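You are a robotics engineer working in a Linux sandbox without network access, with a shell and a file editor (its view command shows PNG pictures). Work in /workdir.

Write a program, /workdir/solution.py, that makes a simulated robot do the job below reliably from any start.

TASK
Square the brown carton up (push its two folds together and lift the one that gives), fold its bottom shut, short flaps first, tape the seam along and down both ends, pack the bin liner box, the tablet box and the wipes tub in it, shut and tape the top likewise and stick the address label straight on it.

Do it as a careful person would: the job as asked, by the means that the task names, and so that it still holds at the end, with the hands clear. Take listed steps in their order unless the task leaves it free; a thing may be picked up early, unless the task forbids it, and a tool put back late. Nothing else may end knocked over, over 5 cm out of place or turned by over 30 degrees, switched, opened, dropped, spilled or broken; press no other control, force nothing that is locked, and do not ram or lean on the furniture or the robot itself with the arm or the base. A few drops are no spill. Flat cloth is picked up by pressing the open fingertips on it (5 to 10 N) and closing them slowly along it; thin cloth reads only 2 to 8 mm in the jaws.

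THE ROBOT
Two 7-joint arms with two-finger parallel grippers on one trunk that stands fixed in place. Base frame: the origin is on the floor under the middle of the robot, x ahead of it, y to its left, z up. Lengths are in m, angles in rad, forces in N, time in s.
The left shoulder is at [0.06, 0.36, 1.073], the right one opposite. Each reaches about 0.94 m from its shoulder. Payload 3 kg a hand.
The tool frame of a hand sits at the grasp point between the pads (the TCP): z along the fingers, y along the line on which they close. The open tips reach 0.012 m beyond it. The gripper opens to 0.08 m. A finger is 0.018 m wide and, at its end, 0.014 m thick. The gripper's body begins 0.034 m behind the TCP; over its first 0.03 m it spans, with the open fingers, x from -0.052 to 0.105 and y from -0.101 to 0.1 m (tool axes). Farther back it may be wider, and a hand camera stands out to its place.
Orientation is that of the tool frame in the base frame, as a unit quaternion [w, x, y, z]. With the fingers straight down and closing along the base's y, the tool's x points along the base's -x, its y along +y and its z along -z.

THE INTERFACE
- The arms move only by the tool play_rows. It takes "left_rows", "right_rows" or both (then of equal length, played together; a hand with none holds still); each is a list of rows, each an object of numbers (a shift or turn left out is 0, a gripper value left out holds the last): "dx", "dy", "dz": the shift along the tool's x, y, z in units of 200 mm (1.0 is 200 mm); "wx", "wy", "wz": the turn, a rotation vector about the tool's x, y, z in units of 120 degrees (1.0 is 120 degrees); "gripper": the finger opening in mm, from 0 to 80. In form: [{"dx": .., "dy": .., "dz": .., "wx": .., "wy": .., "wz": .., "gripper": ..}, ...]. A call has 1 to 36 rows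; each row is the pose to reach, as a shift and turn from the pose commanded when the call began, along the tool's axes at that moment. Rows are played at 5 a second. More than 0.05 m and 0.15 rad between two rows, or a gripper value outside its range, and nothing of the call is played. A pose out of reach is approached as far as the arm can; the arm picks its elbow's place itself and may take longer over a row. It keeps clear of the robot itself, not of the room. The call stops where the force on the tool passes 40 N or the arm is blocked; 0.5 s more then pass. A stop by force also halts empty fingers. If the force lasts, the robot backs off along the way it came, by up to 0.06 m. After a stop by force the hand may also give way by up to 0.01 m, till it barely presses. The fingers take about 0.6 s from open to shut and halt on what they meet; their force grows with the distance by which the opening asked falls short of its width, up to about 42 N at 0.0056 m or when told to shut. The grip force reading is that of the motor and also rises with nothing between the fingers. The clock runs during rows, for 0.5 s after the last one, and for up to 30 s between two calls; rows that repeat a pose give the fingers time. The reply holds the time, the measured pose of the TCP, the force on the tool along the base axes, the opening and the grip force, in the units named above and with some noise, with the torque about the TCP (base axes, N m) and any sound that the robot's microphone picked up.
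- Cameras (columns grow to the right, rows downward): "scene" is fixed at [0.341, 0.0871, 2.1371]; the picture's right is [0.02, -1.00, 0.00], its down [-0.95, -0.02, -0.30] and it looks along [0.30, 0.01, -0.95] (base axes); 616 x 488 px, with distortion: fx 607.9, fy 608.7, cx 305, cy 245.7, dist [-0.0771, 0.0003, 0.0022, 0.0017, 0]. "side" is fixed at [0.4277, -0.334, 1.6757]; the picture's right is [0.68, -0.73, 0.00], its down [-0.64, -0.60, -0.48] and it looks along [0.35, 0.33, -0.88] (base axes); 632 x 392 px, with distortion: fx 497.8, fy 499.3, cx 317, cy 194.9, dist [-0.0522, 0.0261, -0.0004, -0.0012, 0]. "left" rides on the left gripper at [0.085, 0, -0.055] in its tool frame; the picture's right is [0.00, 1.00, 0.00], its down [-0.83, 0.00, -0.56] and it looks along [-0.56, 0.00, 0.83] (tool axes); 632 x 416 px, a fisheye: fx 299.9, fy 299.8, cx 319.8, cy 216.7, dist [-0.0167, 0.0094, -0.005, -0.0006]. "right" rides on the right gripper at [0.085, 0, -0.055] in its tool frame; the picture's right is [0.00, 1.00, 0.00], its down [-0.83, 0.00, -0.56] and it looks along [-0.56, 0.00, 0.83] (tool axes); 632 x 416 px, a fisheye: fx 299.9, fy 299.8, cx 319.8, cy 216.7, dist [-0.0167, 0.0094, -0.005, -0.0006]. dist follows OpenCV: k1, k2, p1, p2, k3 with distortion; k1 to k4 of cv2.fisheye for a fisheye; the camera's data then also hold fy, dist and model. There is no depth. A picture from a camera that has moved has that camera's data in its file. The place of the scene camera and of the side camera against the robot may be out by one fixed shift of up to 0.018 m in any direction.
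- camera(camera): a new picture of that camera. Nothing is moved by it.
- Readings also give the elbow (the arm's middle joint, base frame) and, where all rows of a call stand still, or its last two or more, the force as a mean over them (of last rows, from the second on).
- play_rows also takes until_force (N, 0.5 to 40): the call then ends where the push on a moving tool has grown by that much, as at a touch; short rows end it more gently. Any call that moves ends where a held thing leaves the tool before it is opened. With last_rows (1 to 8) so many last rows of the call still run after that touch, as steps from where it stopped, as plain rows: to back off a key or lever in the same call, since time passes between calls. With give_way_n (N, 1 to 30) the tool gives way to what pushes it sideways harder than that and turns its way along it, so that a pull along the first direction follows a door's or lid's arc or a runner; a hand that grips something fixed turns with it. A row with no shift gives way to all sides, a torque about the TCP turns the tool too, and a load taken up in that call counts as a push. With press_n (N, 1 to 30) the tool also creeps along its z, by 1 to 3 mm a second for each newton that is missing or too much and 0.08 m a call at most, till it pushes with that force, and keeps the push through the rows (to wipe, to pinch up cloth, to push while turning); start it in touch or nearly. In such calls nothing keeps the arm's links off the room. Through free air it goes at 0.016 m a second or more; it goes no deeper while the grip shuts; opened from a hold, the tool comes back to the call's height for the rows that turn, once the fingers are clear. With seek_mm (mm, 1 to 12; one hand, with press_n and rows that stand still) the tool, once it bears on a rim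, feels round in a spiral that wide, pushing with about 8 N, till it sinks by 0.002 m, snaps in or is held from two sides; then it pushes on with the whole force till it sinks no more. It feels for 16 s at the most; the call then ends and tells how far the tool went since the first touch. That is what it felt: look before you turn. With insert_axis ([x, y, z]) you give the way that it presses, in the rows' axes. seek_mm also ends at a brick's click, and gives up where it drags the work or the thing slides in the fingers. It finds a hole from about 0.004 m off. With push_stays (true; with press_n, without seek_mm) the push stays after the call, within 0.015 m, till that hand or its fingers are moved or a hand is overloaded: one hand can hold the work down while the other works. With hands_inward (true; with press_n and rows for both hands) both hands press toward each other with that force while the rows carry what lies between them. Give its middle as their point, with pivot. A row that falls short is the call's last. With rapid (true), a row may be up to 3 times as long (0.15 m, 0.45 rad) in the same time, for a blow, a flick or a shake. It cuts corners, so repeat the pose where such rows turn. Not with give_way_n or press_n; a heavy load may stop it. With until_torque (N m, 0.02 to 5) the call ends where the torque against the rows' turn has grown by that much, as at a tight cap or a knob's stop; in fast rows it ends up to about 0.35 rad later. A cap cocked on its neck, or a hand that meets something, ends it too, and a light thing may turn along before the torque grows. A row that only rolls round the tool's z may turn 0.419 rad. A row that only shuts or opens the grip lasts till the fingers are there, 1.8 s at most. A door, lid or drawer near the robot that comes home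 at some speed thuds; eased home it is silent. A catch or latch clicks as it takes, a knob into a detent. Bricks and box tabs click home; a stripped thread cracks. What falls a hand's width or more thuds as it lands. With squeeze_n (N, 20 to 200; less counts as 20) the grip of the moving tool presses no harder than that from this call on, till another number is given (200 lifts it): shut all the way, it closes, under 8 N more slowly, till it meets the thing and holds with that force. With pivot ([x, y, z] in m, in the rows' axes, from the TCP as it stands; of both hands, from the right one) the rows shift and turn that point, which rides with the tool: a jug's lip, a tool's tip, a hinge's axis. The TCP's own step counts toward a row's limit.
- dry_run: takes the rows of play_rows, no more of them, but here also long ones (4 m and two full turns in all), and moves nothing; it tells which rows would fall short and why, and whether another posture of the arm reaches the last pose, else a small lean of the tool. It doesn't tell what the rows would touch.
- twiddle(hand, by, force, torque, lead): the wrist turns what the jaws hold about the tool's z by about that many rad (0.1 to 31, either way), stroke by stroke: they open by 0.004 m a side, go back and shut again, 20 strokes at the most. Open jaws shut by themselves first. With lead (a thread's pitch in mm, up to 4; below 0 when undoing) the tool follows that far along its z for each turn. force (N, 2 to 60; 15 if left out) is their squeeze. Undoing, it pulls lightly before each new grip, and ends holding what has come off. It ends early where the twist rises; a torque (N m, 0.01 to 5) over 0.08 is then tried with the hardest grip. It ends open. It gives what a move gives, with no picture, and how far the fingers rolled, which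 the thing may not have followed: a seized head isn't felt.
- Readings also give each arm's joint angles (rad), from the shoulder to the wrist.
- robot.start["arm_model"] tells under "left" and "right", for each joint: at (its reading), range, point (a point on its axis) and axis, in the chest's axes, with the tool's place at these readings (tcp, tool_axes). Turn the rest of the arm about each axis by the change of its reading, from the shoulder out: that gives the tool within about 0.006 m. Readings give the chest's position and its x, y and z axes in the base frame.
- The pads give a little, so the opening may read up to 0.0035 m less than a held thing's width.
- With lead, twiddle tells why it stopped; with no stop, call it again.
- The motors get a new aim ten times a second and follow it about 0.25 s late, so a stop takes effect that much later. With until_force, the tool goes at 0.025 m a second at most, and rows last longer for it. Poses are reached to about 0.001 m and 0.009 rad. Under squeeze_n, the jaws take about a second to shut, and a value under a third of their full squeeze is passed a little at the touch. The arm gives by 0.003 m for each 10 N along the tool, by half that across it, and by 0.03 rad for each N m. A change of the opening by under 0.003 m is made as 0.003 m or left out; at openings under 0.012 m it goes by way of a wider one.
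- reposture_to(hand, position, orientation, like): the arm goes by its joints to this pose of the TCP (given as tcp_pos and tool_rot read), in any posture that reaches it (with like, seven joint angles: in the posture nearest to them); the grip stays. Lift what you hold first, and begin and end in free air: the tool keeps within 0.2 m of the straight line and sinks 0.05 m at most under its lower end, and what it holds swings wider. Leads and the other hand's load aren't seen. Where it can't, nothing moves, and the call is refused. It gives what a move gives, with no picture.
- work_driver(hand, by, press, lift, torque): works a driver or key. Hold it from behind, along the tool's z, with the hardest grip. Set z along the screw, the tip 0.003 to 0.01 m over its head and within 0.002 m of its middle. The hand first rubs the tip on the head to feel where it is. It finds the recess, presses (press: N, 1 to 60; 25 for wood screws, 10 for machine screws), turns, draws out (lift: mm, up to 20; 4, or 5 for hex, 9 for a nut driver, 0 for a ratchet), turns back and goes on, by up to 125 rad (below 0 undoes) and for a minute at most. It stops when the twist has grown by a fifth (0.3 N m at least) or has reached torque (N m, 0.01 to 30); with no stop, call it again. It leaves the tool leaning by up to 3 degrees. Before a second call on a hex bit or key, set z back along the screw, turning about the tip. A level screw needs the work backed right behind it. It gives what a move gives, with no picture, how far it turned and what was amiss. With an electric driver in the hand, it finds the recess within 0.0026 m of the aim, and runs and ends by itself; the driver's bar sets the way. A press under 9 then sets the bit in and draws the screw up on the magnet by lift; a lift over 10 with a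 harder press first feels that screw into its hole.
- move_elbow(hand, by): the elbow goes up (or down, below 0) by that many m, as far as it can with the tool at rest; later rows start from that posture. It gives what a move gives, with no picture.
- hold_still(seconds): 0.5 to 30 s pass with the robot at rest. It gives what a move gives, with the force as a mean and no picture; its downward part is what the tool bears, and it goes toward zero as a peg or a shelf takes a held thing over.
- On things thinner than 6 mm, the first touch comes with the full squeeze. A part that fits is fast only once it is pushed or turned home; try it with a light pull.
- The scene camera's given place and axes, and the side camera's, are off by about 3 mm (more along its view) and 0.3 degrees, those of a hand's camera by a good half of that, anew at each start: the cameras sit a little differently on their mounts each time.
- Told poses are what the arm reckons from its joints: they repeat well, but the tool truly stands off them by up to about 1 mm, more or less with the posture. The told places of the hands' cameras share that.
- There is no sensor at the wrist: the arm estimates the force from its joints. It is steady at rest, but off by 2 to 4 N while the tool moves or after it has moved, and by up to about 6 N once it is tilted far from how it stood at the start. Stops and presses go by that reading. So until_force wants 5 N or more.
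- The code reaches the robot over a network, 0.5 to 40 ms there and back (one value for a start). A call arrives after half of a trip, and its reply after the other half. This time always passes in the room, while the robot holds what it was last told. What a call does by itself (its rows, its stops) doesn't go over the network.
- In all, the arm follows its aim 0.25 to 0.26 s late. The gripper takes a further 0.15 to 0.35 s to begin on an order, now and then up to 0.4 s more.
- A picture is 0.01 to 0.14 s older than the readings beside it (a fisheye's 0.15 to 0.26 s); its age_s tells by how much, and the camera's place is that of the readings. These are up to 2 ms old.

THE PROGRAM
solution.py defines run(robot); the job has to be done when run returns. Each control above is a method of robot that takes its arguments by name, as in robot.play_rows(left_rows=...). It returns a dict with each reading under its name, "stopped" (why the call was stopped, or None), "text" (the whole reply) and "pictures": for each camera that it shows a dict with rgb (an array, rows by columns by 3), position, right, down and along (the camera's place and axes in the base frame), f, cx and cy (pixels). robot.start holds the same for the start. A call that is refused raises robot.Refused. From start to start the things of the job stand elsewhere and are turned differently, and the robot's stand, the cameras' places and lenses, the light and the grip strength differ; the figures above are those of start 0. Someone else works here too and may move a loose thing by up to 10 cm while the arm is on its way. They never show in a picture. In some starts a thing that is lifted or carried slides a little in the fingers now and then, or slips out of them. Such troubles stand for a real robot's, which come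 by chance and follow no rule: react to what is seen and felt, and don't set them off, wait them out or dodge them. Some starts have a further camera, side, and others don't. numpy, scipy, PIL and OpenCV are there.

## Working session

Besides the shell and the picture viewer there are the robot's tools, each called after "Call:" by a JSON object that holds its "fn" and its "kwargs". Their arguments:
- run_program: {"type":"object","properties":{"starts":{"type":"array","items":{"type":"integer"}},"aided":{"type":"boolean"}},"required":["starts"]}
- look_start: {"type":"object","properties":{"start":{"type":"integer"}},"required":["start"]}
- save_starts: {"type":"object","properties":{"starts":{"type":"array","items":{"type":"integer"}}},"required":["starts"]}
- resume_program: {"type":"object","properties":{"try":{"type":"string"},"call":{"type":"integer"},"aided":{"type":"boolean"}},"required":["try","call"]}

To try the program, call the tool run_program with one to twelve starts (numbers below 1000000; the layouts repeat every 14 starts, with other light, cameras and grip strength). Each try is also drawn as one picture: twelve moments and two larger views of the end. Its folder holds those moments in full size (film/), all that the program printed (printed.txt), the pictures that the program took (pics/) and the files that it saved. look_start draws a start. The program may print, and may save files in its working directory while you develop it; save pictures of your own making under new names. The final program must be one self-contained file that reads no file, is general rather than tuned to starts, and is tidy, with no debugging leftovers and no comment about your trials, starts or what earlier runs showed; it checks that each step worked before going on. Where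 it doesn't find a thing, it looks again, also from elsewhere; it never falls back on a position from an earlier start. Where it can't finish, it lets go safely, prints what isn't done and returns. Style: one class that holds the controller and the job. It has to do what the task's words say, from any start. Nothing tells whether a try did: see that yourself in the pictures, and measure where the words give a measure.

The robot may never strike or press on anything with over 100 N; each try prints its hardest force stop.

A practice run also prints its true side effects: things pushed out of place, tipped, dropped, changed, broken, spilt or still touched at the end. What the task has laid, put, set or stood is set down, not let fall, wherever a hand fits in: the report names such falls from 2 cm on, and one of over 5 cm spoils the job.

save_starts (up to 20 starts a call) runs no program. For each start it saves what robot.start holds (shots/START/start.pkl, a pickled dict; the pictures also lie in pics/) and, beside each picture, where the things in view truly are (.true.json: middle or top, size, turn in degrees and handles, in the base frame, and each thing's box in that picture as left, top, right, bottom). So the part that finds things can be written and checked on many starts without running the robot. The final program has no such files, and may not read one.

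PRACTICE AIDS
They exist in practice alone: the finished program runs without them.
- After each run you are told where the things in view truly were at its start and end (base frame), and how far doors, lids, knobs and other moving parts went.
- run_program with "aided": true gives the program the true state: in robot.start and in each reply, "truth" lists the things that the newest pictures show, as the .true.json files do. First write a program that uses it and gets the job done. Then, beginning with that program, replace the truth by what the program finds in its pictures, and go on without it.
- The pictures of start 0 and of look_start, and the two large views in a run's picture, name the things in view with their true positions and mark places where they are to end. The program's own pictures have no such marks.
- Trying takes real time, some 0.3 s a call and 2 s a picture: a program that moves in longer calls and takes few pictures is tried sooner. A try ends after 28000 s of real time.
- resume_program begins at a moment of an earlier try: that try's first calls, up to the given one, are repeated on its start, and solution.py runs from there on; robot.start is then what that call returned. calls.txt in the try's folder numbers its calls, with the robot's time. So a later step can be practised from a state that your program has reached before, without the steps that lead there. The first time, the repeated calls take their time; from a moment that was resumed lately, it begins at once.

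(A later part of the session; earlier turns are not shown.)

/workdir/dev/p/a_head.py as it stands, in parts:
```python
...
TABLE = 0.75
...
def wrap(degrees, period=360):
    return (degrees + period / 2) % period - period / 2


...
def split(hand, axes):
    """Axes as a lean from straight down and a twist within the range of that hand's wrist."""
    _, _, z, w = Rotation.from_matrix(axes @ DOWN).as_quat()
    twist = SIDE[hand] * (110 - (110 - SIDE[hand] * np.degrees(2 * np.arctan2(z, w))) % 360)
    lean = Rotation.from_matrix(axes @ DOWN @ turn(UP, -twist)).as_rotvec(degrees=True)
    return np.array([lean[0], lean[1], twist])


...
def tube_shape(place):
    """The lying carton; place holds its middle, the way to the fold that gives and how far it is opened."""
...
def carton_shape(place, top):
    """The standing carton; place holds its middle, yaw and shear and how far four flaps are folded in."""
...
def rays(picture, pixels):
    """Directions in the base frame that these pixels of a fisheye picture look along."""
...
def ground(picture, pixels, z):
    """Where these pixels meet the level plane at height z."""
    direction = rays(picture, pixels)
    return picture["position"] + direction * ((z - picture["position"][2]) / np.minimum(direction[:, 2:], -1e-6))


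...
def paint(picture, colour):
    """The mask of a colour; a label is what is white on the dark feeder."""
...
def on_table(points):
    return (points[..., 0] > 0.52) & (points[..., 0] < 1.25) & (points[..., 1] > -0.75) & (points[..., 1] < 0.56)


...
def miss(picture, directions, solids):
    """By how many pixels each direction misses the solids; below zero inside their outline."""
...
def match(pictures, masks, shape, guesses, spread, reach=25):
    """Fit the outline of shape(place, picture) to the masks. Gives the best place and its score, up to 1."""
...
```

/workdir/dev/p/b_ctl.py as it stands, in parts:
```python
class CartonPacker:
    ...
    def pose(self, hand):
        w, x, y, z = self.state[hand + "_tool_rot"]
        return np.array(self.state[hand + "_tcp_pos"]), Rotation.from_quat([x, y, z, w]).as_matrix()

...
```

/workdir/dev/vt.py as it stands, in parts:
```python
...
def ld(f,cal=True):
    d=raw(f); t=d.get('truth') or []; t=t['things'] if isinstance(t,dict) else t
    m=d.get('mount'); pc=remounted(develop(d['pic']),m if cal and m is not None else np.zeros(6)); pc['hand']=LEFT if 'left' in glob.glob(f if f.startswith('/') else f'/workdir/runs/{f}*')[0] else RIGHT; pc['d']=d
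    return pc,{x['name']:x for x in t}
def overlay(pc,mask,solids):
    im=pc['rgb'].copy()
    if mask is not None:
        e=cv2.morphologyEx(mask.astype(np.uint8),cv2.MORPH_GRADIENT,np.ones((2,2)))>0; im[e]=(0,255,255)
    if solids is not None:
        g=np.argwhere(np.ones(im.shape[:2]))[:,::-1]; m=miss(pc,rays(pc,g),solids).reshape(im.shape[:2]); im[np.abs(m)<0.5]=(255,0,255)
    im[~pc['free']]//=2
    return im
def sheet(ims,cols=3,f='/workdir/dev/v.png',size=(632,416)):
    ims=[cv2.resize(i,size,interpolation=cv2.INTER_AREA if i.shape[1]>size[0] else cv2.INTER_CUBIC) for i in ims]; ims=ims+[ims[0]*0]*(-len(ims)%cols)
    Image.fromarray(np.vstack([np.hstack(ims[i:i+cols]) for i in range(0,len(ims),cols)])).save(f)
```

View /workdir/runs/047_start28/film.png

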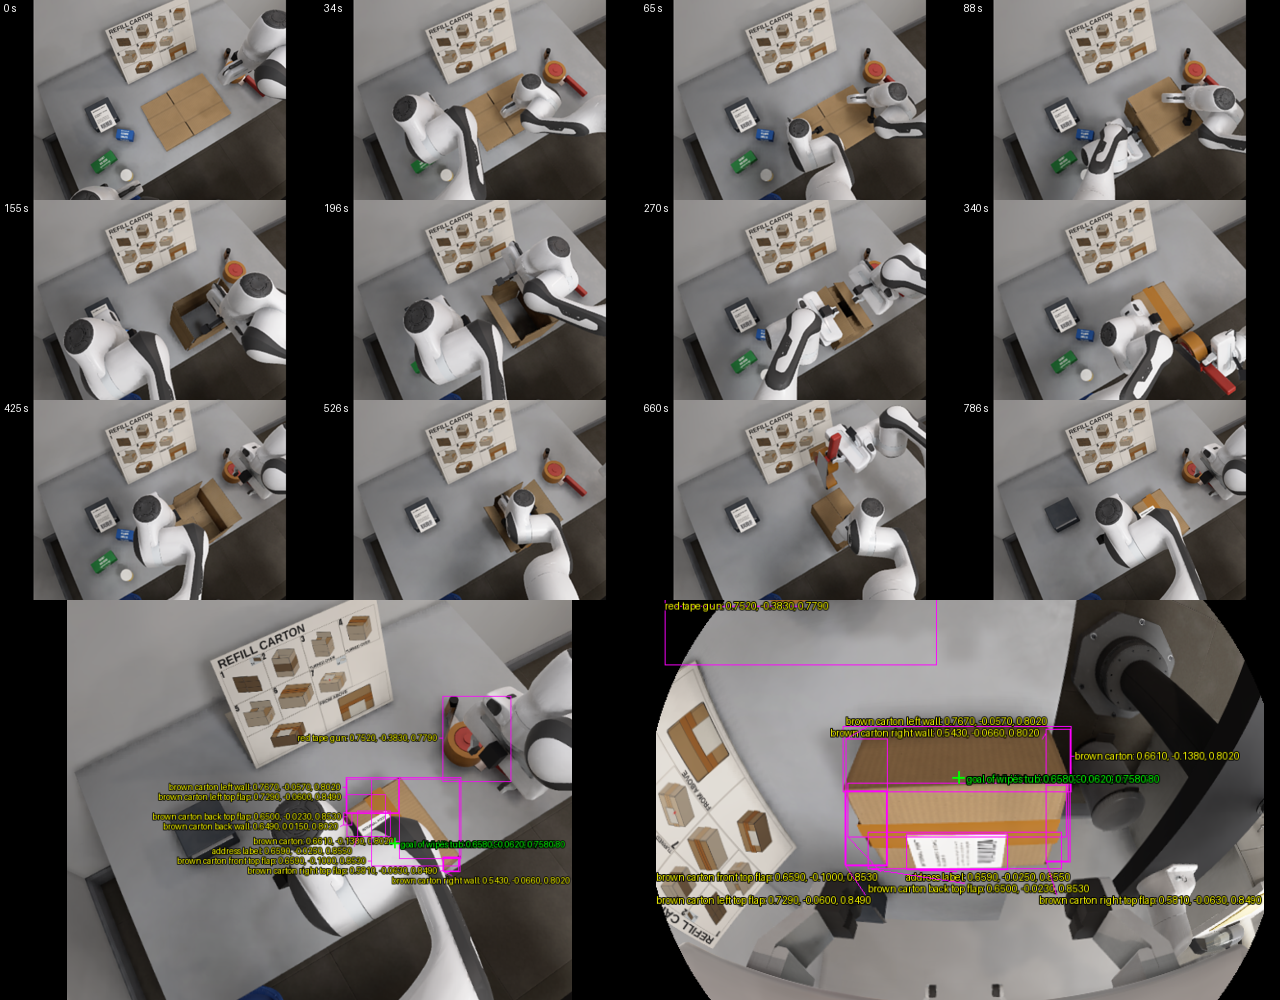

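```bash
cd /workdir; cat > dev/lg.sh <<'E'
#!/bin/bash
# lg.sh run first_stage [last_stage] : compact log
awk -v a="=== stage $2 " -v b="=== stage $((${3:-$2}+1)) " 'index($0,a){p=1} index($0,b){p=0} p' /workdir/runs/$1/log.txt | sed -E 's/ q\[[^]]*\]//g; s/:[0-9]+<[a-z_<>]+:/:/; s/; the commanded pose.*//; s/the force on the tool changed by as much as was asked/touch/' | grep -v "^Trace\|File \"\|try: fn\|~~\|raise \| pic "
E
chmod +x dev/lg.sh; for s in 7 13; do dev/lg.sh 047_start28 $s | grep -v "travel\|jaws" | cut -c1-140; done; dev/lg.sh 047_start30 7 | grep "HOLD\|heard\|start_strip"
```

```text
=== stage 7 taping the bottom after call 99
101 t286 tape:1035  |l [584 -55 941] F[0.2 0.7 10.3] w34.6 g0 T[-0.06 0.20 -0.01]
   SPOT tape gun True [ 0.6602 -0.4195 10.367 ] sc 1.00 err [0.2 0.5] 0.4 z0.779 tilt 0
104 t290 take_gun:1036  |r [717 -408 840] F[-0.7 1.2 1.9] w35.5 g0 T[-0.17 -0.33 -0.06]
105 t293 take_gun:1036  |r [717 -409 779] F[0.1 1.4 0.0] w35.5 g0 T[-0.09 -0.15 0.28]
   HOLD True [58.0 0.7 0.4] sc 1.00
108 t296 take_gun:1036  |r [716 -410 810] F[-0.9 1.5 -4.9] w21.9 g24 T[-0.24 0.05 0.00]
109 t298 take_gun:1036  |r [717 -410 1030] F[0.1 0.6 -4.2] w22.0 g24 T[-0.10 0.05 -0.13]
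   HOLD True [58.0 2.4 -1.1] sc 1.00
111 t306 tape:1038  |r [836 -63 1149] F[2.7 0.1 -2.1] w21.9 g24 T[-0.47 -0.36 0.35]
112 t307 tape:1038  |r [836 -63 1149] F[2.9 0.5 -2.5] w21.9 g24 T[-0.31 -0.36 0.44]
   HOLD True [58.0 1.2 -0.6] sc 1.00
114 t309 tape:1041  |r [836 -61 1048] F[1.2 -0.2 -2.7] w21.9 g24 T[-0.57 -0.38 0.38]
115 t310 run_roller:1017  |r [820 -60 1050] F[4.4 -0.8 -2.8] w22.0 g24 T[-0.26 -0.74 0.30]
116 t312 run_roller:1019  |r [819 -60 1050] F[5.8 -1.8 -2.7] w22.0 g24 T[-0.28 -0.94 0.52]
117 t313 run_roller:1019  |r [814 -60 1049] F[6.5 -0.6 -1.8] w22.2 g24 T[-0.33 -1.10 0.47]
118 t314 run_roller:1019  |r [812 -60 1050] F[7.6 0.0 -2.6] w22.4 g24 T[-0.48 -1.10 0.48]
119 t315 run_roller:1019  |r [809 -60 1050] F[7.7 -0.6 -2.6] w22.8 g24 T[-0.36 -1.01 0.43]
120 t316 run_roller:1019  |r [805 -60 1050] F[6.7 0.0 -2.1] w23.2 g24 T[-0.33 -1.06 0.36]
121 t319 run_roller:1025  |r [788 -59 1122] F[3.1 -1.0 -3.6] w22.0 g24 T[-0.19 -0.33 0.50]
     >> heard: rip, rip
122 t322 run_roller:1044  |r [749 -58 1120] F[2.6 1.4 3.1] w21.9 g24 T[-0.06 -0.31 0.46]
     >> heard: rip
123 t323 tape:1046  |l [583 -55 965] F[-1.2 0.2 0.4] w35.5 g0 T[0.02 0.06 -0.05]
     >> heard: rip
124 t327 tape:1047  |l [631 -1 953] F[-2.6 0.0 -0.2] w0.0 g18 T[0.14 -0.13 0.00]
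125 t329 tape:1048  |l [632 -1 943] F[-4.7 1.2 14.7] w0.0 g19 T[0.05 0.07 0.00]
126 t333 run_roller:1049  |r [594 -55 1120] F[4.3 -0.9 7.3] w21.9 g24 T[-0.36 -0.18 0.67]
     >> heard: rip, rip, rip
127 t336 run_roller:1050  |r [425 -51 1068] F[2.6 -1.2 3.4] w22.0 g24 T[-0.59 -0.92 0.45]
128 t340 run_roller:1052  |r [405 -50 1002] F[0.8 -1.0 -2.3] w21.9 g24 T[-0.47 -0.24 0.64]
129 t342 run_roller:1053  |r [438 -51 1027] F[1.5 -2.3 -4.0] w21.9 g24 T[-0.41 -0.01 0.52]
130 t344 run_roller:1054  |r [392 -50 1027] F[3.5 0.1 -2.0] w21.9 g24 T[-0.23 0.00 0.55]
131 t345 tape:1055  |l [632 28 997] F[-1.1 0.0 0.9] w0.0 g18 T[0.23 -0.18 -0.07]
132 t352 put_gun_back:1056  |r [718 -409 881] F[-0.9 0.1 -1.8] w22.0 g24 T[-0.24 0.01 0.16]
     >> heard: snap
133 t353 put_gun_back:1056  |r [718 -409 881] F[-0.5 0.0 -2.5] w22.0 g24 T[-0.13 0.07 0.24]
   HOLD True [58.0 2.0 -1.2] sc 1.00
135 t355 put_gun_back:1056  |r [717 -409 797] F[0.8 0.2 -2.2] w22.0 g24 T[-0.14 0.23 -0.01]
136 t357 put_gun_back:1056  |r [718 -409 780] F[-1.7 0.8 -1.4] w22.0 g24 T[-0.37 -0.25 -0.04]
     >> stopped in row 7 (right hand): touch
138 t359 put_gun_back:1056  |r [717 -408 879] F[1.2 0.8 0.6] w35.9 g0 T[-0.16 0.10 0.07]
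   FIT ('[660.5 -56.8]', '[-1.1 -2.5 90.0 90.0 90.0 90.0]') sc 0.81
   TRUE front [0.658, -0.133, 0.876] yaw -1.0 tilt 90 inside [0.659, -0.057, 0.921] bB=90.3 fB=90.2 lB=90.0 rB=90.0 bT=1.1 fT=1.2 bW=92.5 lW
=== stage 13 taping the top after call 247
249 t641 tape:1035  |l [582 -65 867] F[-2.5 0.5 10.3] w34.8 g0 T[-0.12 0.01 -0.15]
   SPOT tape gun True [ 0.6625 -0.4185 10.9304] sc 1.00 err [0.5 0.5] -0.1 z0.779 tilt 0
252 t644 take_gun:1036  |r [720 -408 840] F[-1.7 1.1 -0.2] w36.1 g0 T[-0.31 -0.20 0.02]
253 t647 take_gun:1036  |r [720 -408 780] F[0.0 0.8 0.8] w36.1 g0 T[-0.30 -0.21 0.04]
   HOLD True [58.0 0.4 -0.1] sc 1.00
256 t650 take_gun:1036  |r [719 -408 809] F[-0.1 -0.6 -3.7] w21.9 g24 T[-0.18 -0.03 -0.06]
257 t652 take_gun:1036  |r [718 -407 1030] F[-0.3 -0.3 -3.9] w22.0 g24 T[-0.16 0.10 0.00]
   HOLD True [58.0 1.7 -1.5] sc 1.00
259 t660 tape:1038  |r [820 -82 1092] F[2.5 0.1 -2.9] w21.9 g24 T[-0.25 -0.37 0.38]
260 t661 tape:1038  |r [833 -55 1081] F[2.4 -1.5 -3.9] w21.9 g24 T[-0.34 -0.21 0.52]
   HOLD True [58.0 1.1 -1.1] sc 1.00
262 t664 tape:1041  |r [833 -56 983] F[2.1 -0.7 -3.7] w21.9 g24 T[-0.30 -0.13 0.42]
263 t665 run_roller:1017  |r [818 -56 982] F[4.7 -2.4 -2.2] w21.9 g24 T[-0.33 -0.50 0.65]
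264 t666 run_roller:1019  |r [816 -56 983] F[6.1 -1.9 -2.8] w22.0 g24 T[-0.40 -0.75 0.63]
265 t667 run_roller:1019  |r [813 -56 982] F[7.9 -0.1 -3.3] w22.0 g24 T[-0.09 -0.98 0.78]
     >> heard: rip
266 t668 run_roller:1019  |r [811 -56 983] F[7.2 -0.8 -4.2] w22.2 g24 T[-0.19 -1.11 0.52]
267 t669 run_roller:1019  |r [810 -56 983] F[7.0 0.1 -3.1] w22.2 g24 T[-0.19 -1.08 0.37]
268 t670 run_roller:1019  |r [808 -56 983] F[6.9 -0.2 -3.3] w22.4 g24 T[-0.09 -1.00 0.54]
269 t671 run_roller:1019  |r [807 -56 983] F[7.1 -0.2 -3.1] w22.6 g24 T[-0.11 -1.09 0.68]
270 t672 run_roller:1019  |r [806 -57 983] F[6.8 0.1 -2.5] w22.6 g24 T[-0.26 -1.04 0.63]
271 t674 run_roller:1019  |r [804 -56 983] F[6.8 -0.2 -2.0] w22.8 g24 T[-0.36 -1.17 0.62]
272 t677 run_roller:1025  |r [789 -56 1047] F[2.5 0.2 -2.0] w21.9 g24 T[-0.47 -0.18 0.55]
     >> heard: rip
273 t679 run_roller:1044  |r [751 -58 1045] F[4.4 1.4 5.8] w21.9 g24 T[-0.21 -0.16 0.62]
     >> heard: rip, rip
274 t680 tape:1046  |l [582 -64 891] F[-0.4 0.2 0.3] w35.7 g0 T[-0.12 0.07 -0.10]
275 t685 tape:1047  |l [630 -8 879] F[-2.9 -0.3 1.2] w0.0 g19 T[0.19 0.07 0.06]
276 t686 tape:1048  |l [631 -8 869] F[-5.5 0.8 14.3] w0.0 g19 T[0.23 -0.01 0.10]
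277 t690 run_roller:1049  |r [596 -64 1045] F[4.4 0.4 8.6] w21.9 g23 T[-0.24 -0.06 0.59]
     >> heard: rip, rip, rip
278 t694 run_roller:1050  |r [426 -70 991] F[3.8 0.5 6.1] w22.0 g24 T[-0.56 -1.11 0.67]
279 t697 run_roller:1052  |r [407 -71 933] F[2.4 0.6 -2.0] w22.0 g24 T[-0.50 -0.13 0.60]
280 t699 run_roller:1053  |r [440 -70 958] F[0.9 -0.7 -2.3] w22.0 g24 T[-0.62 0.05 0.52]
281 t701 run_roller:1054  |r [394 -71 958] F[3.7 -0.7 -2.1] w22.0 g24 T[-0.21 -0.22 0.57]
282 t702 tape:1055  |l [629 22 922] F[-1.9 -0.5 1.1] w0.0 g19 T[0.33 0.01 -0.03]
283 t710 put_gun_back:1056  |r [720 -408 909] F[-0.4 0.4 -3.1] w22.0 g24 T[-0.16 0.16 0.06]
     >> heard: snap
284 t711 put_gun_back:1056  |r [721 -407 879] F[0.9 1.1 -2.2] w22.0 g25 T[-0.36 0.23 0.15]
   HOLD True [58.0 1.6 -2.2] sc 1.00
286 t713 put_gun_back:1056  |r [719 -408 796] F[1.9 1.6 -2.7] w22.0 g24 T[-0.37 0.33 0.09]
287 t715 put_gun_back:1056  |r [719 -408 780] F[-0.4 -1.2 -3.6] w22.0 g24 T[0.00 0.12 0.22]
     >> stopped in row 7 (right hand): touch
289 t717 put_gun_back:1056  |r [720 -407 879] F[-0.9 -0.4 -0.6] w35.9 g0 T[-0.03 -0.29 0.22]
   FIT ('[658.6 -60.4]', '[2.0 2.5 90.0 90.0 90.0 90.0]') sc 0.88
   TRUE front [0.665, -0.137, 0.802] yaw -178.0 tilt 90 inside [0.663, -0.061, 0.758] bB=90.0 fB=90.0 lB=89.7 bT=90.3 fT=90.3 lT=90.0 rT=90.
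   HOLD True [58.0 2.3 -0.7] sc 1.00
   HOLD True [58.0 2.7 -1.5] sc 1.00
   HOLD True [58.0 0.7 -0.1] sc 1.00
     >> heard: rip, rip
     >> heard: rip
     >> heard: rip, rip, rip
     >> heard: snap
   HOLD True [58.0 2.3 -1.1] sc 1.00
```

```bash
cd /workdir; for s in 28 30 31 33; do echo $s $(grep -o "|r [^|]* g[0-9]*" runs/047_start$s/log.txt | grep -o "w[0-9.]* g[0-9]*" | sort -t g -k2 -n | tail -1)  $(grep -o "|l [^|]* g[0-9]*" runs/047_start$s/log.txt | grep -o "w[0-9.]* g[0-9]*" | sort -t g -k2 -n | tail -1); done; dev/lg.sh 047_start28 6 | grep "FIT\|TRUE" | cut -c1-120;  dev/lg.sh 047_start28 12 | grep "FIT\|TRUE" | cut -c1-120; dev/lg.sh 047_start30 7 | grep "run_roller\|heard\|TRUE" | cut -c1-110; dev/lg.sh 047_start30 6 | grep "FIT\|TRUE" | cut -c1-120; cat > dev/a.py <<'E'
from vt import *
import re
ims=[]
for s in sys.argv[1:]:
    log=open(f'/workdir/runs/{s}/log.txt').read()
    for n in re.findall(r'^(\d+) pic right check_tape',log,re.M):
        pc,T=ld(f'{s}/c{int(n):03d}'); ims.append(pc['rgb'])
sheet(ims,2)
E
cd dev; python3 a.py 047_start28 047_start30
```

```text
28 w22.0 g25 w47.5 g24
30 w22.0 g33 w74.7 g26
31 w3.0 g28 w0.0 g22
33 w80.2 g0 w47.1 g26
   FIT ('[661.8 -56.0]', '[-1.4 -1.7 52.4 52.0 41.7 37.6]') sc 0.85
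   TRUE front [0.658, -0.133, 0.876] yaw -1.0 tilt 90 inside [0.66, -0.056, 0.921] bB=52.9 fB=51.8 lB=88.7 rB=88.7 bT=1.
   FIT ('[659.6 -61.1]', '[1.9 2.8 52.9 51.8 50.2 30.2]') sc 0.85
   TRUE front [0.666, -0.138, 0.802] yaw -178.0 tilt 90 inside [0.663, -0.061, 0.758] bB=90.0 fB=90.0 bT=53.0 fT=52.2 lT
115 t314 run_roller:1017  |r [818 -94 1048] F[3.8 -4.5 -4.5] w22.0 g32 T[0.16 -0.15 0.09]
116 t316 run_roller:1019  |r [816 -94 1049] F[4.6 -3.8 -4.7] w22.0 g32 T[0.18 -0.29 0.05]
117 t317 run_roller:1019  |r [813 -94 1049] F[6.5 -4.2 -3.1] w22.0 g32 T[0.06 -0.65 0.13]
118 t318 run_roller:1019  |r [812 -94 1049] F[6.9 -4.0 -2.8] w22.0 g32 T[0.05 -0.64 0.12]
119 t319 run_roller:1019  |r [810 -94 1048] F[7.0 -4.1 -4.4] w22.2 g32 T[0.13 -0.64 0.16]
120 t320 run_roller:1019  |r [809 -94 1049] F[7.2 -3.4 -3.8] w22.2 g32 T[0.06 -0.69 0.16]
121 t321 run_roller:1019  |r [808 -94 1049] F[7.4 -3.4 -3.9] w22.5 g32 T[0.09 -0.70 0.19]
122 t322 run_roller:1019  |r [807 -93 1049] F[7.4 -3.5 -4.7] w22.5 g32 T[0.14 -0.71 0.22]
123 t326 run_roller:1025  |r [792 -92 1121] F[-0.1 -2.5 -3.5] w22.0 g32 T[0.05 0.18 0.02]
     >> heard: rip, rip
124 t328 run_roller:1044  |r [753 -91 1121] F[3.0 -3.4 7.7] w22.0 g32 T[0.03 0.36 0.29]
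     >> heard: rip
128 t339 run_roller:1049  |r [599 -86 1121] F[2.1 -3.7 7.7] w22.0 g32 T[0.10 0.49 0.00]
     >> heard: rip, rip, rip
129 t343 run_roller:1050  |r [429 -80 1066] F[0.6 -4.1 3.7] w22.0 g32 T[0.02 -0.59 -0.02]
130 t346 run_roller:1052  |r [409 -79 999] F[-2.5 -3.3 -2.6] w22.0 g32 T[-0.06 0.79 0.01]
131 t348 run_roller:1053  |r [441 -81 1025] F[-2.7 -4.0 -3.6] w22.0 g32 T[-0.02 0.82 0.01]
     >> heard: snap
132 t350 run_roller:1054  |r [396 -79 1025] F[0.7 -3.5 -3.1] w22.0 g32 T[0.01 0.42 0.09]
   TRUE front [0.658, -0.16, 0.876] yaw -2.0 tilt 90 inside [0.66, -0.083, 0.921] bB=90.3 fB=90.3 lB=90.0 rB=9
   FIT ('[659.7 -88.8]', '[-1.7 -2.1 52.6 51.8 51.6 32.4]') sc 0.87
   TRUE front [0.658, -0.163, 0.876] yaw -1.0 tilt 90 inside [0.66, -0.087, 0.921] bB=52.8 fB=51.6 lB=88.5 rB=88.5 bT=2.
```

View /workdir/dev/v.png

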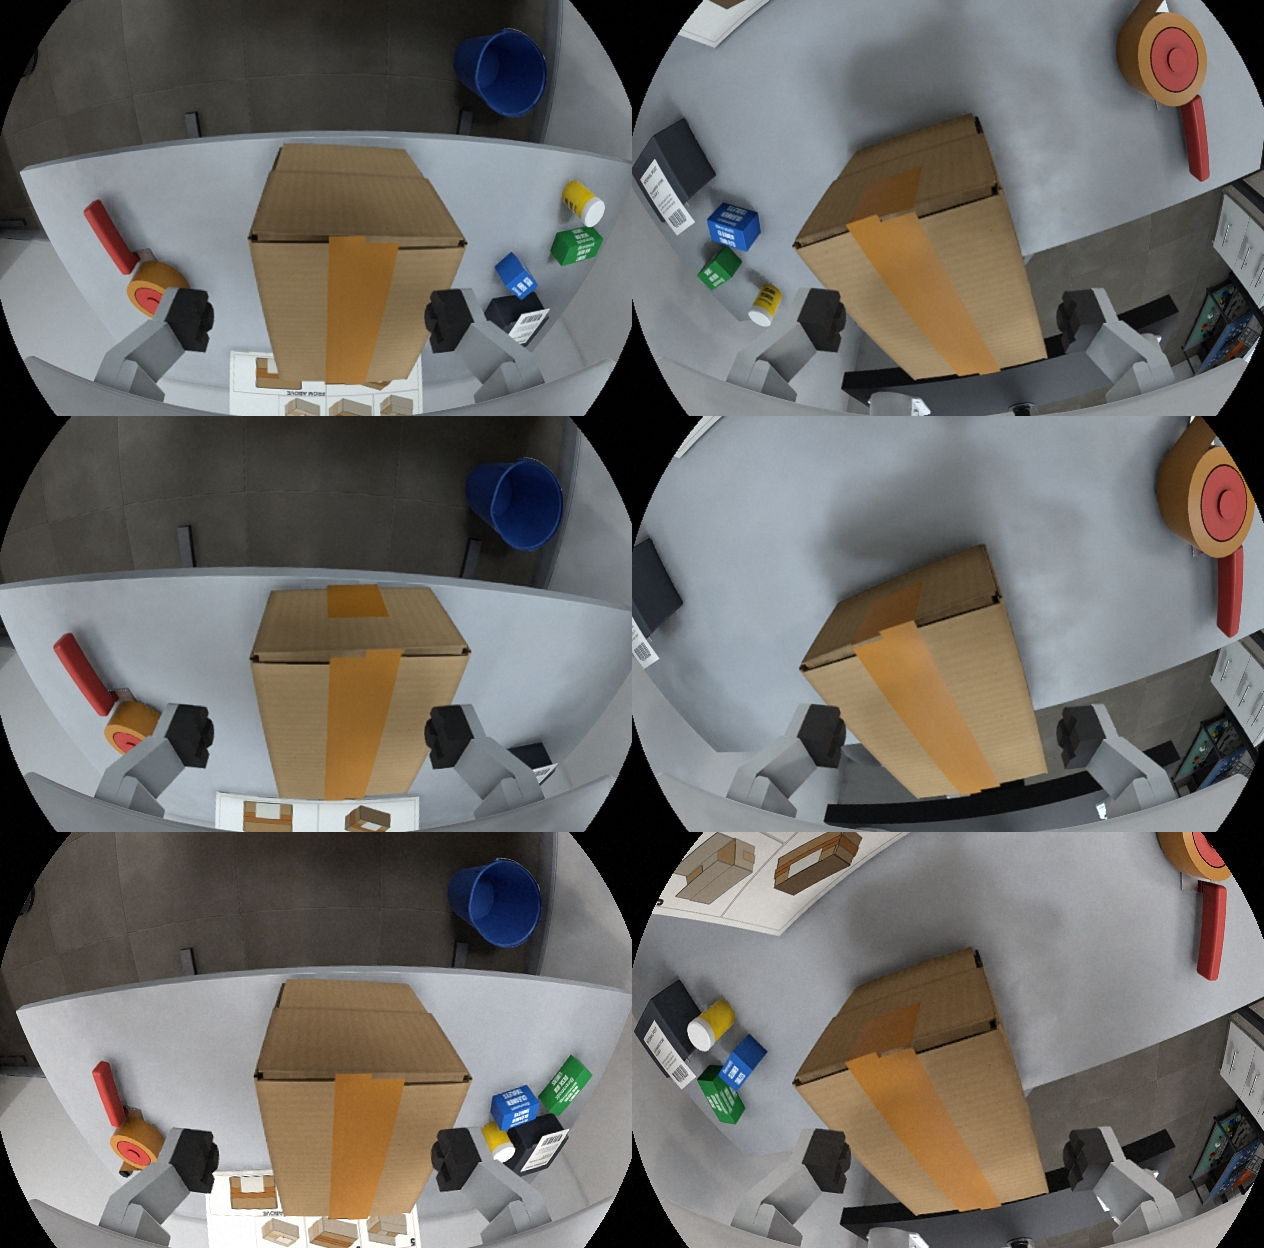

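```bash
cd /workdir; for s in 33 28 30 31; do echo "## $s"; dev/lg.sh 047_start$s 2 | grep -A1 "lift_fold\|push_over" | sed -E 's/ w[0-9.]+ g[0-9]+ T\[[^]]*\]//g' | grep -v "^--\|travel" | head -12| cut -c1-150; done; dev/lg.sh 047_start31 6 | grep "FIT\|TRUE" | cut -c1-160; dev/lg.sh 047_start30 10 | grep -v travel | sed -E 's/ T\[[^]]*\]//g' | cut -c1-130 | head -50
```

```text
## 33
38 t70 lift_fold:799  |l [656 144 764] F[-0.7 -0.9 2.0] |r [673 -221 774] F[-0.1 -0.3 -2.1]
39 t71 lift_fold:799  |l [655 136 764] F[-1.5 0.0 1.2] |r [673 -212 774] F[-1.2 -0.1 -1.5]
40 t72 lift_fold:799  |l [656 135 764] F[-2.1 13.7 2.7] |r [673 -212 773] F[-0.2 -15.2 0.5]
41 t73 lift_fold:799  |l [657 135 764] F[-2.8 27.1 4.8] |r [674 -211 773] F[-1.7 -29.3 1.8]
42 t74 lift_fold:799  |l [657 135 764] F[-2.3 26.9 4.4] |r [674 -211 783] F[1.3 -27.6 -1.1]
43 t77 lift_fold:799  |l [656 120 765] F[-0.6 2.6 3.9] |r [671 -210 855] F[1.0 -4.0 -1.3]
     >> stopped in row 15 (left hand): the force on the tool passed its limit at 40 N (the readings are from after the stop)
## 28
33 t66 lift_fold:799  |l [655 142 765] F[-0.1 -0.3 0.6] |r [678 -222 774] F[0.4 -0.6 1.4]
34 t67 lift_fold:799  |l [654 134 765] F[-0.6 1.5 -0.1] |r [679 -214 774] F[0.3 -2.6 0.8]
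35 t68 lift_fold:799  |l [656 134 765] F[-2.6 15.6 0.9] |r [680 -214 773] F[0.1 -16.8 1.8]
36 t69 lift_fold:799  |l [656 134 765] F[-4.3 29.5 3.0] |r [680 -214 773] F[1.1 -28.9 2.6]
37 t70 lift_fold:799  |l [656 134 765] F[-3.9 29.3 3.0] |r [680 -213 783] F[1.5 -28.8 0.7]
38 t76 lift_fold:799  |l [656 60 766] F[-2.0 4.8 -2.8] |r [676 -188 911] F[0.4 -4.5 10.3]
39 t79 lift_fold:799  |l [655 60 765] F[0.3 0.9 0.7] |r [677 -288 817] F[0.3 -1.1 0.7]
40 t82 push_over:803  |l [655 72 773] F[-2.9 -1.3 0.1]
41 t83 push_over:803  |l [656 47 773] F[-0.9 3.3 2.2] |r [677 -287 817] F[0.0 -3.5 2.5]
42 t88 push_over:803  |l [656 63 773] F[-1.0 3.3 1.1] |r [676 -157 912] F[-0.1 -2.5 16.6]
43 t90 push_over:803  |l [655 100 932] F[-1.6 0.5 0.0]
44 t93 push_over:803  |r [674 -40 870] F[0.9 0.1 0.3]
## 30
33 t66 lift_fold:799  |l [649 121 765] F[1.1 0.9 0.1] |r [681 -242 775] F[1.2 -0.8 0.3]
34 t68 lift_fold:799  |l [649 113 764] F[0.7 1.1 0.3] |r [680 -234 774] F[0.7 -0.4 1.7]
35 t69 lift_fold:799  |l [651 113 764] F[-0.8 15.5 3.0] |r [680 -233 774] F[0.4 -15.4 1.5]
36 t70 lift_fold:799  |l [652 112 764] F[0.1 29.2 5.6] |r [681 -233 774] F[0.9 -28.9 1.8]
37 t71 lift_fold:799  |l [652 112 764] F[0.2 29.3 5.6] |r [681 -232 784] F[2.3 -27.4 2.6]
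38 t76 lift_fold:799  |l [652 38 766] F[-0.4 3.3 -3.9] |r [677 -207 911] F[-0.1 -3.7 6.7]
39 t80 lift_fold:799  |l [651 39 764] F[1.0 0.0 0.8] |r [680 -308 818] F[1.5 -0.3 1.3]
40 t83 push_over:803  |l [651 51 773] F[-0.2 -0.2 -1.8]
41 t84 push_over:803  |l [652 26 773] F[-0.9 2.3 -0.6] |r [680 -306 818] F[0.5 -1.9 0.2]
42 t89 push_over:803  |l [652 42 772] F[0.1 2.2 -0.8] |r [676 -177 912] F[-0.6 -3.3 14.5]
43 t91 push_over:803  |l [650 81 932] F[0.2 -0.6 -0.9]
44 t94 push_over:803  |r [672 -60 871] F[0.3 -0.8 2.5]
## 31
44 t87 lift_fold:799  |l [668 106 774] F[0.1 -0.2 1.6] |r [667 -258 765] F[1.1 0.7 0.7]
45 t88 lift_fold:799  |l [668 99 773] F[0.6 1.8 0.8] |r [667 -250 765] F[0.4 1.0 -0.2]
46 t88 lift_fold:799  |l [670 98 773] F[-1.4 14.7 1.5] |r [667 -250 764] F[0.9 -14.0 1.6]
47 t90 lift_fold:799  |l [671 97 772] F[-0.2 29.6 3.9] |r [667 -250 765] F[2.0 -28.5 0.9]
48 t91 lift_fold:799  |l [671 97 782] F[-0.4 28.9 -0.8] |r [667 -250 765] F[1.5 -28.2 1.2]
49 t96 lift_fold:799  |l [668 71 911] F[-0.4 5.6 7.5] |r [662 -176 766] F[1.6 -3.5 -2.1]
50 t100 lift_fold:799  |l [661 172 817] F[0.6 -0.1 1.4] |r [662 -177 764] F[1.1 1.5 0.3]
51 t102 push_over:803  |r [663 -188 773] F[1.2 0.8 0.7]
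52 t104 push_over:803  |l [661 171 818] F[0.2 1.3 0.5] |r [662 -163 773] F[1.6 -0.9 0.7]
53 t109 push_over:803  |l [669 40 912] F[-1.5 5.2 14.6] |r [663 -180 773] F[2.1 -1.2 2.0]
54 t110 push_over:803  |r [664 -217 933] F[1.0 0.8 0.3]
55 t114 push_over:803  |l [675 -75 870] F[0.0 1.1 3.0]
   FIT ('[660.4 -55.9]', '[-0.8 -2.9 53.4 33.7 71.7 32.0]') sc 0.68
   TRUE front [0.665, 0.021, 0.876] yaw 179.0 tilt 90 inside [0.664, -0.055, 0.921] bB=52.3 fB=52.9 lB=88.7 rB=88.7 fT=1.6 bW=92.3 lW=87.7 rW=87.7
   FIT ('[661.0 -55.4]', '[-0.4 -2.0 53.6 24.0 82.0 84.3]') sc 0.70
   TRUE front [0.665, 0.021, 0.876] yaw 179.0 tilt 90 inside [0.664, -0.055, 0.921] bB=52.3 fB=52.9 lB=88.7 rB=88.7 fT=1.6 bW=92.3 lW=87.7 rW=87.7
=== stage 10 packing the goods after call 167
168 t435 pack_goods:698  |r [600 -420 1050] F[0.4 -0.9 0.1] w80.0 g0
   SPOT bin liner box True [  0.7311   0.3359 -23.397 ] sc 1.00 err [2.1 -3.1] -0.4 z0.772 tilt 0
171 t441 pick:659  |l [731 336 842] F[0.7 1.1 0.3] w69.0 g0
172 t443 pick:659  |l [731 337 797] F[1.9 1.4 0.6] w69.0 g0
173 t445 jaws:639  |l [731 337 797] F[1.4 1.1 0.9] w44.0 g25
174 t446 pick:659  |l [731 336 828] F[0.3 1.4 -2.1] w44.0 g25
175 t447 pick:659  |l [731 337 926] F[1.9 1.6 -2.2] w44.0 g25
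177 t451 move_aside:683  |l [660 360 805] F[1.1 1.8 -0.7] w44.0 g25
178 t452 move_aside:683  |l [660 360 797] F[0.8 -0.6 1.7] w44.0 g25
     >> stopped in row 4 (left hand): touch
179 t454 jaws:667  |l [660 360 797] F[0.7 -0.5 1.7] w69.0 g0
180 t455 move_aside:683  |l [660 360 877] F[0.4 1.0 -0.5] w69.0 g0
   SPOT bin liner box True [  0.6599   0.3587 -29.9031] sc 1.00 err [1.9 -2.3] 0.1 z0.772 tilt 0
183 t459 pick:680  |l [660 359 833] F[0.1 1.6 -0.1] w69.0 g0
184 t462 pick:680  |l [660 358 788] F[1.3 1.3 1.4] w69.0 g0
185 t463 jaws:639  |l [660 358 788] F[1.7 2.0 0.6] w44.2 g23
186 t465 pick:680  |l [659 358 818] F[0.4 1.4 -2.6] w44.2 g23
187 t466 pick:680  |l [660 358 918] F[0.4 1.4 -0.8] w44.2 g23
189 t474 pack:700  |l [657 -95 995] F[1.2 0.9 -3.0] w44.2 g23
190 t476 pack:700  |l [658 -96 855] F[0.5 1.3 -0.9] w44.2 g23
191 t478 pack:700  |l [625 -94 810] F[-0.6 -0.2 -2.7] w44.2 g22
192 t480 pack:700  |l [625 -95 802] F[-0.8 -0.3 -2.4] w44.2 g23
193 t481 jaws:690  |l [625 -95 802] F[-1.1 -0.3 -1.9] w57.3 g0
194 t484 pack:700  |l [658 -95 1005] F[0.6 0.2 -1.7] w57.3 g0
196 t485 pack:700  |l [662 156 1005] F[1.2 -0.3 -0.2] w57.3 g0
   SPOT tablet box True [  0.7637   0.2202 -75.2914] sc 0.76 err [-0.3 0.2] -0.3 z0.775 tilt 0
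200 t496 pick:659  |l [764 221 840] F[0.9 0.9 0.1] w80.0 g0
201 t499 pick:659  |l [764 220 795] F[0.2 0.2 0.6] w80.0 g0
202 t500 jaws:639  |l [764 220 795] F[0.4 0.1 0.8] w74.7 g26
203 t501 pick:659  |l [764 220 825] F[1.9 1.2 -1.5] w74.7 g26
204 t503 pick:659  |l [764 221 924] F[0.6 0.1 -2.9] w74.7 g26
206 t506 move_aside:683  |l [764 220 803] F[1.3 0.0 -1.1] w74.7 g26
207 t508 move_aside:683  |l [764 220 795] F[1.0 0.1 -0.2] w74.7 g26
     >> stopped in row 4 (left hand): touch
208 t509 jaws:667  |l [763 220 795] F[1.0 -0.9 -0.4] w80.0 g0
209 t510 move_aside:683  |l [763 220 875] F[0.8 0.2 0.0] w80.0 g0
   SPOT tablet box True [  0.7617   0.2204 -74.9597] sc 0.87 err [-0.3 0.4] 0.0 z0.775 tilt 0
212 t514 pick:659  |l [762 221 840] F[1.0 1.4 0.0] w80.0 g0
213 t516 pick:659  |l [762 220 795] F[1.1 0.2 0.5] w80.0 g0
214 t517 jaws:639  |l [762 221 795] F[1.7 1.3 -0.8] w74.7 g26
215 t519 pick:659  |l [762 221 824] F[2.3 1.1 -2.6] w74.7 g26
216 t520 pick:659  |l [762 220 925] F[0.8 0.7 -2.1] w74.7 g26
218 t524 move_aside:683  |l [762 220 804] F[0.4 -0.4 -1.5] w74.7 g26
219 t525 move_aside:683  |l [762 220 796] F[1.3 0.7 -0.1] w74.7 g25
     >> stopped in row 4 (left hand): touch
220 t526 jaws:667  |l [762 220 796] F[1.2 0.5 0.0] w80.0 g0
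221 t528 move_aside:683  |l [762 220 876] F[1.7 0.4 -0.3] w80.0 g0
   SPOT tablet box True [  0.7619   0.2205 -75.0509] sc 0.80 err [-0.1 -0.5] -0.1 z0.775 tilt 0
224 t532 pick:659  |l [762 220 840] F[1.7 0.4 0.7] w80.0 g0
```

```bash
cd /workdir; for r in 046_start33 047_start33 047_start28; do echo $r; grep "lift_fold\|drag_to_bench:.*square" runs/$r/log.txt | grep "|l" | tail -7 | sed -E 's/ w[0-9.]+( g[0-9]+ T\[[^]]*\])?//g; s/\|r.*//; s/ [a-z_:0-9<]+  / /' | cut -c1-110; done; grep -c "out of reach\|longer" runs/047*/log.txt; cat > dev/a.py <<'E'
from vt import *
import re
ims=[]
log=open(f'/workdir/runs/047_start31/log.txt').read()
ns=re.findall(r'^(\d+) pic',log,re.M)[-4:]
for n,pl in zip(ns,[[.6604,-.0559,-0.8,-2.9,53.4,33.7,71.7,32.0]]*2+[[.661,-.0554,-0.4,-2.0,53.6,24.0,82.0,84.3]]*2):
    pc,T=ld(f'047_start31/c{int(n):03d}'); ims.append(overlay(pc,paint(pc,'brown'),carton_shape(np.array(pl),pc['d']['top'])))
for f in sorted(glob.glob('/workdir/runs/047_start33/film/*'))[-2:]: ims.append(np.array(Image.open(f).convert('RGB')))
sheet(ims,2)
E
cd dev; python3 a.py
```

```text
046_start33
39 t70 |l [656 135 765] F[-0.3 -0.4 0.8] q[0.5 0.7 -0.2 1.8 0.3 0.6 1.7] 
40 t71 |l [656 134 765] F[-0.8 12.9 3.0] q[0.5 0.7 -0.2 1.8 0.3 0.6 1.8] 
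41 t72 |l [658 133 765] F[-0.9 26.7 4.7] q[0.5 0.8 -0.2 1.8 0.3 0.6 1.8] 
42 t73 |l [658 133 765] F[-1.8 31.5 5.8] q[0.5 0.8 -0.2 1.8 0.2 0.6 1.8] 
43 t74 |l [658 133 765] F[-1.7 31.3 5.7] q[0.5 0.8 -0.2 1.8 0.2 0.6 1.8] 
44 t79 |l [656 59 766] F[0.9 3.5 -3.1] q[-0.1 0.9 0.5 1.8 0.9 0.5 1.0] 
45 t83 |l [655 60 764] F[1.5 -0.9 -0.2] q[0.6 0.8 -0.2 1.7 0.3 0.6 1.9] 
047_start33
37 t69 |l [655 144 784] F[0.5 -0.6 0.8] q[0.5 0.7 -0.2 1.9 0.3 0.6 1.7] 
38 t70 |l [656 144 764] F[-0.7 -0.9 2.0] q[0.5 0.7 -0.2 1.9 0.3 0.6 1.7] 
39 t71 |l [655 136 764] F[-1.5 0.0 1.2] q[0.5 0.7 -0.2 1.8 0.3 0.6 1.7] 
40 t72 |l [656 135 764] F[-2.1 13.7 2.7] q[0.5 0.7 -0.2 1.8 0.3 0.6 1.7] 
41 t73 |l [657 135 764] F[-2.8 27.1 4.8] q[0.5 0.8 -0.2 1.8 0.2 0.6 1.8] 
42 t74 |l [657 135 764] F[-2.3 26.9 4.4] q[0.5 0.8 -0.2 1.8 0.2 0.6 1.8] 
43 t77 |l [656 120 765] F[-0.6 2.6 3.9] q[0.3 0.7 0.0 1.9 0.4 0.5 1.5] 
047_start28
33 t66 |l [655 142 765] F[-0.1 -0.3 0.6] q[0.5 0.7 -0.2 1.9 0.3 0.6 1.7] 
34 t67 |l [654 134 765] F[-0.6 1.5 -0.1] q[0.5 0.7 -0.2 1.8 0.3 0.6 1.8] 
35 t68 |l [656 134 765] F[-2.6 15.6 0.9] q[0.5 0.7 -0.2 1.8 0.3 0.6 1.8] 
36 t69 |l [656 134 765] F[-4.3 29.5 3.0] q[0.5 0.8 -0.2 1.8 0.3 0.6 1.8] 
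37 t70 |l [656 134 765] F[-3.9 29.3 3.0] q[0.5 0.8 -0.2 1.8 0.3 0.6 1.8] 
38 t76 |l [656 60 766] F[-2.0 4.8 -2.8] q[-0.1 0.9 0.5 1.8 0.9 0.5 1.0] 
39 t79 |l [655 60 765] F[0.3 0.9 0.7] q[0.6 0.8 -0.2 1.7 0.3 0.6 1.9] 
runs/047_start28/log.txt:0
runs/047_start30/log.txt:0
runs/047_start31/log.txt:0
runs/047_start33/log.txt:0
```

View /workdir/dev/v.png

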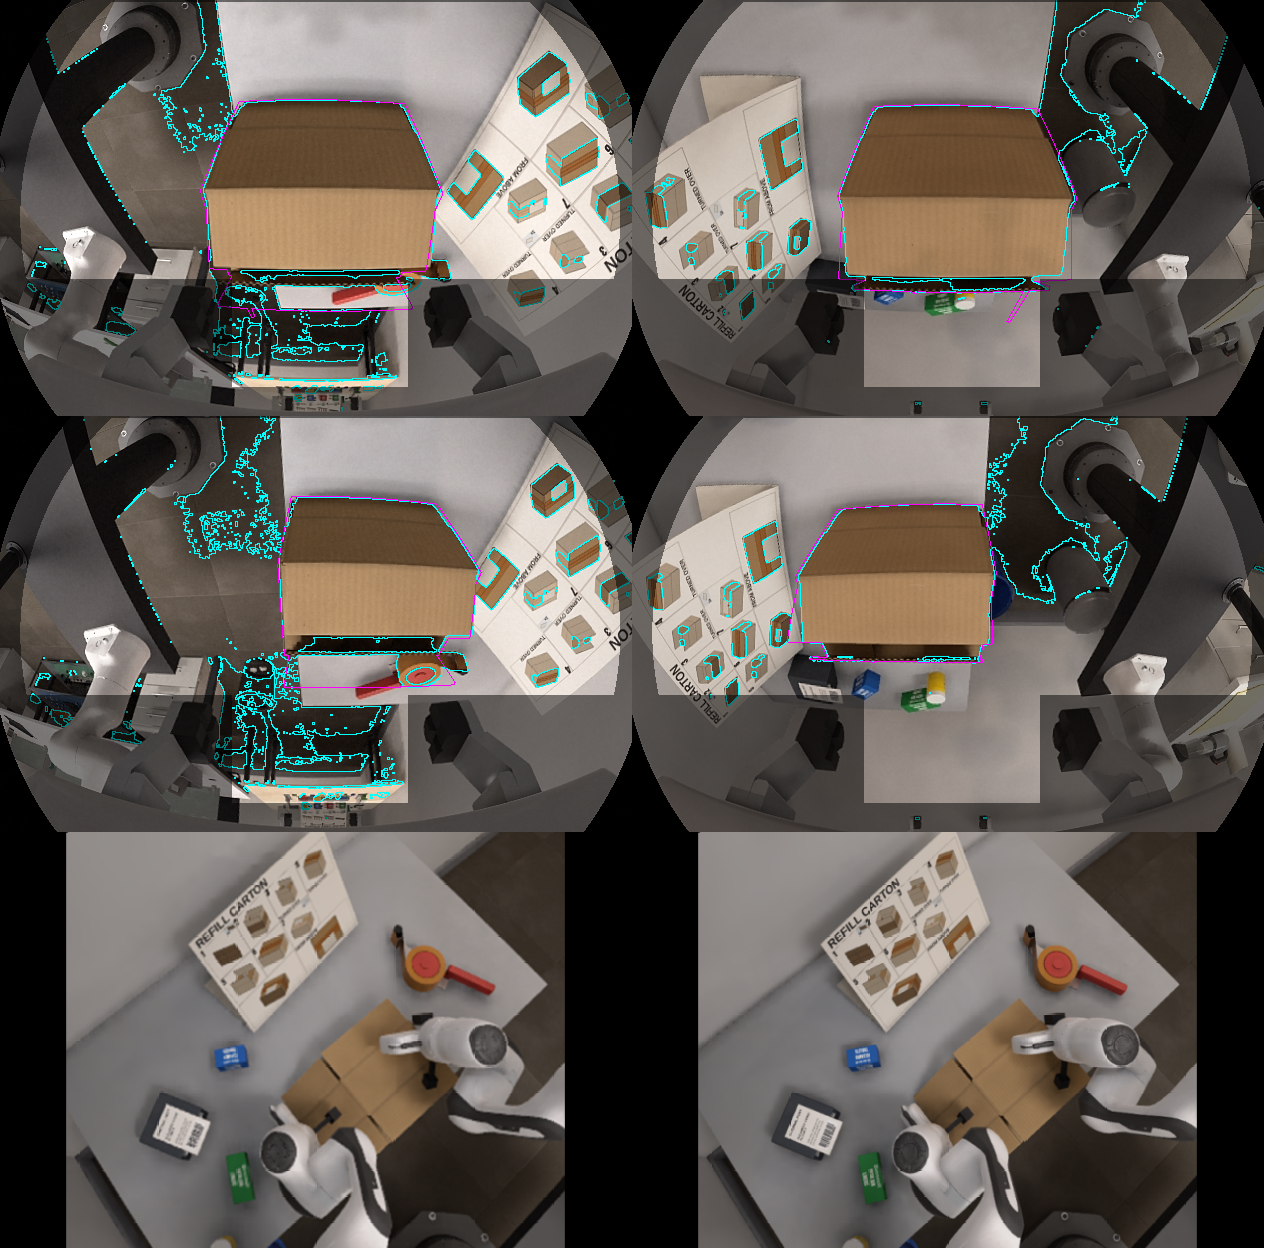

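```bash
cd /workdir/dev; cat > ds.py <<'E'
"""dataset of carton views with true place"""
from vt import *
import re
def true_place(T,top):
    c=T.get('brown carton'); i=T.get('brown carton inside')
    return c,i
def views(runs):
    for run in runs:
        L=open(f'{run}/log.txt').read().split('\n'); st=0
        for k,l in enumerate(L):
            m=re.match(r'=== stage (\d+)',l)
            if m: st=int(m[1])
            if l.startswith('   FIT (') and ' pic ' in L[k-1] and ' pic ' in L[k-2]:
                v=[float(x) for x in re.findall(r'-?\d+\.\d+',l)]; pl=np.array(v[:-1]); pl[:2]/=1000
                yield run,st,[glob.glob(f'{run}/c{int(x.split()[0]):03d}_*')[0] for x in L[k-2:k]],pl,v[-1],L[k+1]
E
cat > a.py <<'E'
from ds import *
Hin=np.zeros((40,40)); Hout=np.zeros((40,40)); per=[]
g=np.argwhere(np.ones((104,158)))[:,::-1]*4
for run,st,fs,pl,sc,tr in views(sorted(glob.glob('/workdir/runs/04[67]*'))):
    if sc<0.8 and '31' not in run: continue
    for f in fs:
        pc,T=ld(f); S=tube_shape(pl) if len(pl)==4 else carton_shape(pl,pc['d']['top'])
        gg=g[pc['free'][g[:,1],g[:,0]]]; m=miss(pc,rays(pc,gg),S); h,s,v=pc['hsv'][gg[:,1],gg[:,0]].T
        ok=np.abs(wrap(h-32))<12
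        off=~on_table(ground(pc,gg,TABLE))
        i=ok&(m<-6); o=ok&(m>6)&off&(ground(pc,gg,TABLE)[:,0]<0.55)
        if sc>=0.8: Hin+=np.histogram2d(v[i],s[i],40,[[0,1.6],[0,1]])[0]
        Hout+=np.histogram2d(v[o],s[o],40,[[0,1.6],[0,1]])[0]
im=np.zeros((40,40,3),np.uint8); im[...,0]=np.clip(np.log10(Hin+1)*55,0,255); im[...,2]=np.clip(np.log10(Hout+1)*55,0,255); im[...,1]=im[...,2]*0.6
for r in range(1,40,2):
    a=np.cumsum(Hin[r]); b=np.cumsum(Hout[r])
    print(f'v{r*.04:.2f} in n{a[-1]:.0f}',[round(np.searchsorted(a,q*a[-1])/40,2).item() for q in (.002,.02,.5)],f' out n{b[-1]:.0f}',[round(np.searchsorted(b,q*b[-1])/40+.025,2).item() for q in (.5,.98,.998)])
E
python3 a.py
```

```text
v0.04 in n75 [0.52, 0.52, 0.68]  out n2990 [0.15, 0.48, 0.6]
v0.12 in n661 [0.4, 0.55, 0.68]  out n15445 [0.2, 0.38, 0.45]
v0.20 in n1831 [0.2, 0.5, 0.65]  out n9684 [0.22, 0.35, 0.38]
v0.28 in n3829 [0.22, 0.45, 0.6]  out n17964 [0.2, 0.3, 0.35]
v0.36 in n6902 [0.25, 0.42, 0.55]  out n15815 [0.12, 0.25, 0.28]
v0.44 in n21836 [0.35, 0.42, 0.5]  out n14352 [0.15, 0.22, 0.25]
v0.52 in n17865 [0.32, 0.4, 0.48]  out n22969 [0.15, 0.2, 0.22]
v0.60 in n5896 [0.2, 0.32, 0.48]  out n28756 [0.15, 0.2, 0.2]
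v0.68 in n29976 [0.3, 0.38, 0.48]  out n1376 [0.08, 0.2, 0.25]
v0.76 in n4046 [0.18, 0.32, 0.42]  out n1843 [0.05, 0.2, 0.25]
v0.84 in n2928 [0.05, 0.32, 0.35]  out n1882 [0.08, 0.22, 0.25]
v0.92 in n7179 [0.28, 0.32, 0.4]  out n2713 [0.05, 0.18, 0.25]
v1.00 in n19843 [0.3, 0.32, 0.38]  out n864 [0.02, 0.22, 0.25]
v1.08 in n62707 [0.3, 0.35, 0.38]  out n282 [0.02, 0.22, 0.32]
v1.16 in n32935 [0.32, 0.35, 0.38]  out n94 [0.2, 0.22, 0.22]
v1.24 in n1225 [0.0, 0.32, 0.35]  out n226 [0.2, 0.25, 0.25]
v1.32 in n125 [0.0, 0.02, 0.45]  out n332 [0.2, 0.22, 0.28]
v1.40 in n108 [0.0, 0.02, 0.38]  out n94 [0.2, 0.22, 0.22]
v1.48 in n29 [0.0, 0.0, 0.08]  out n0 [0.02, 0.02, 0.02]
v1.56 in n9 [0.0, 0.0, 0.02]  out n3 [0.02, 0.02, 0.02]
```

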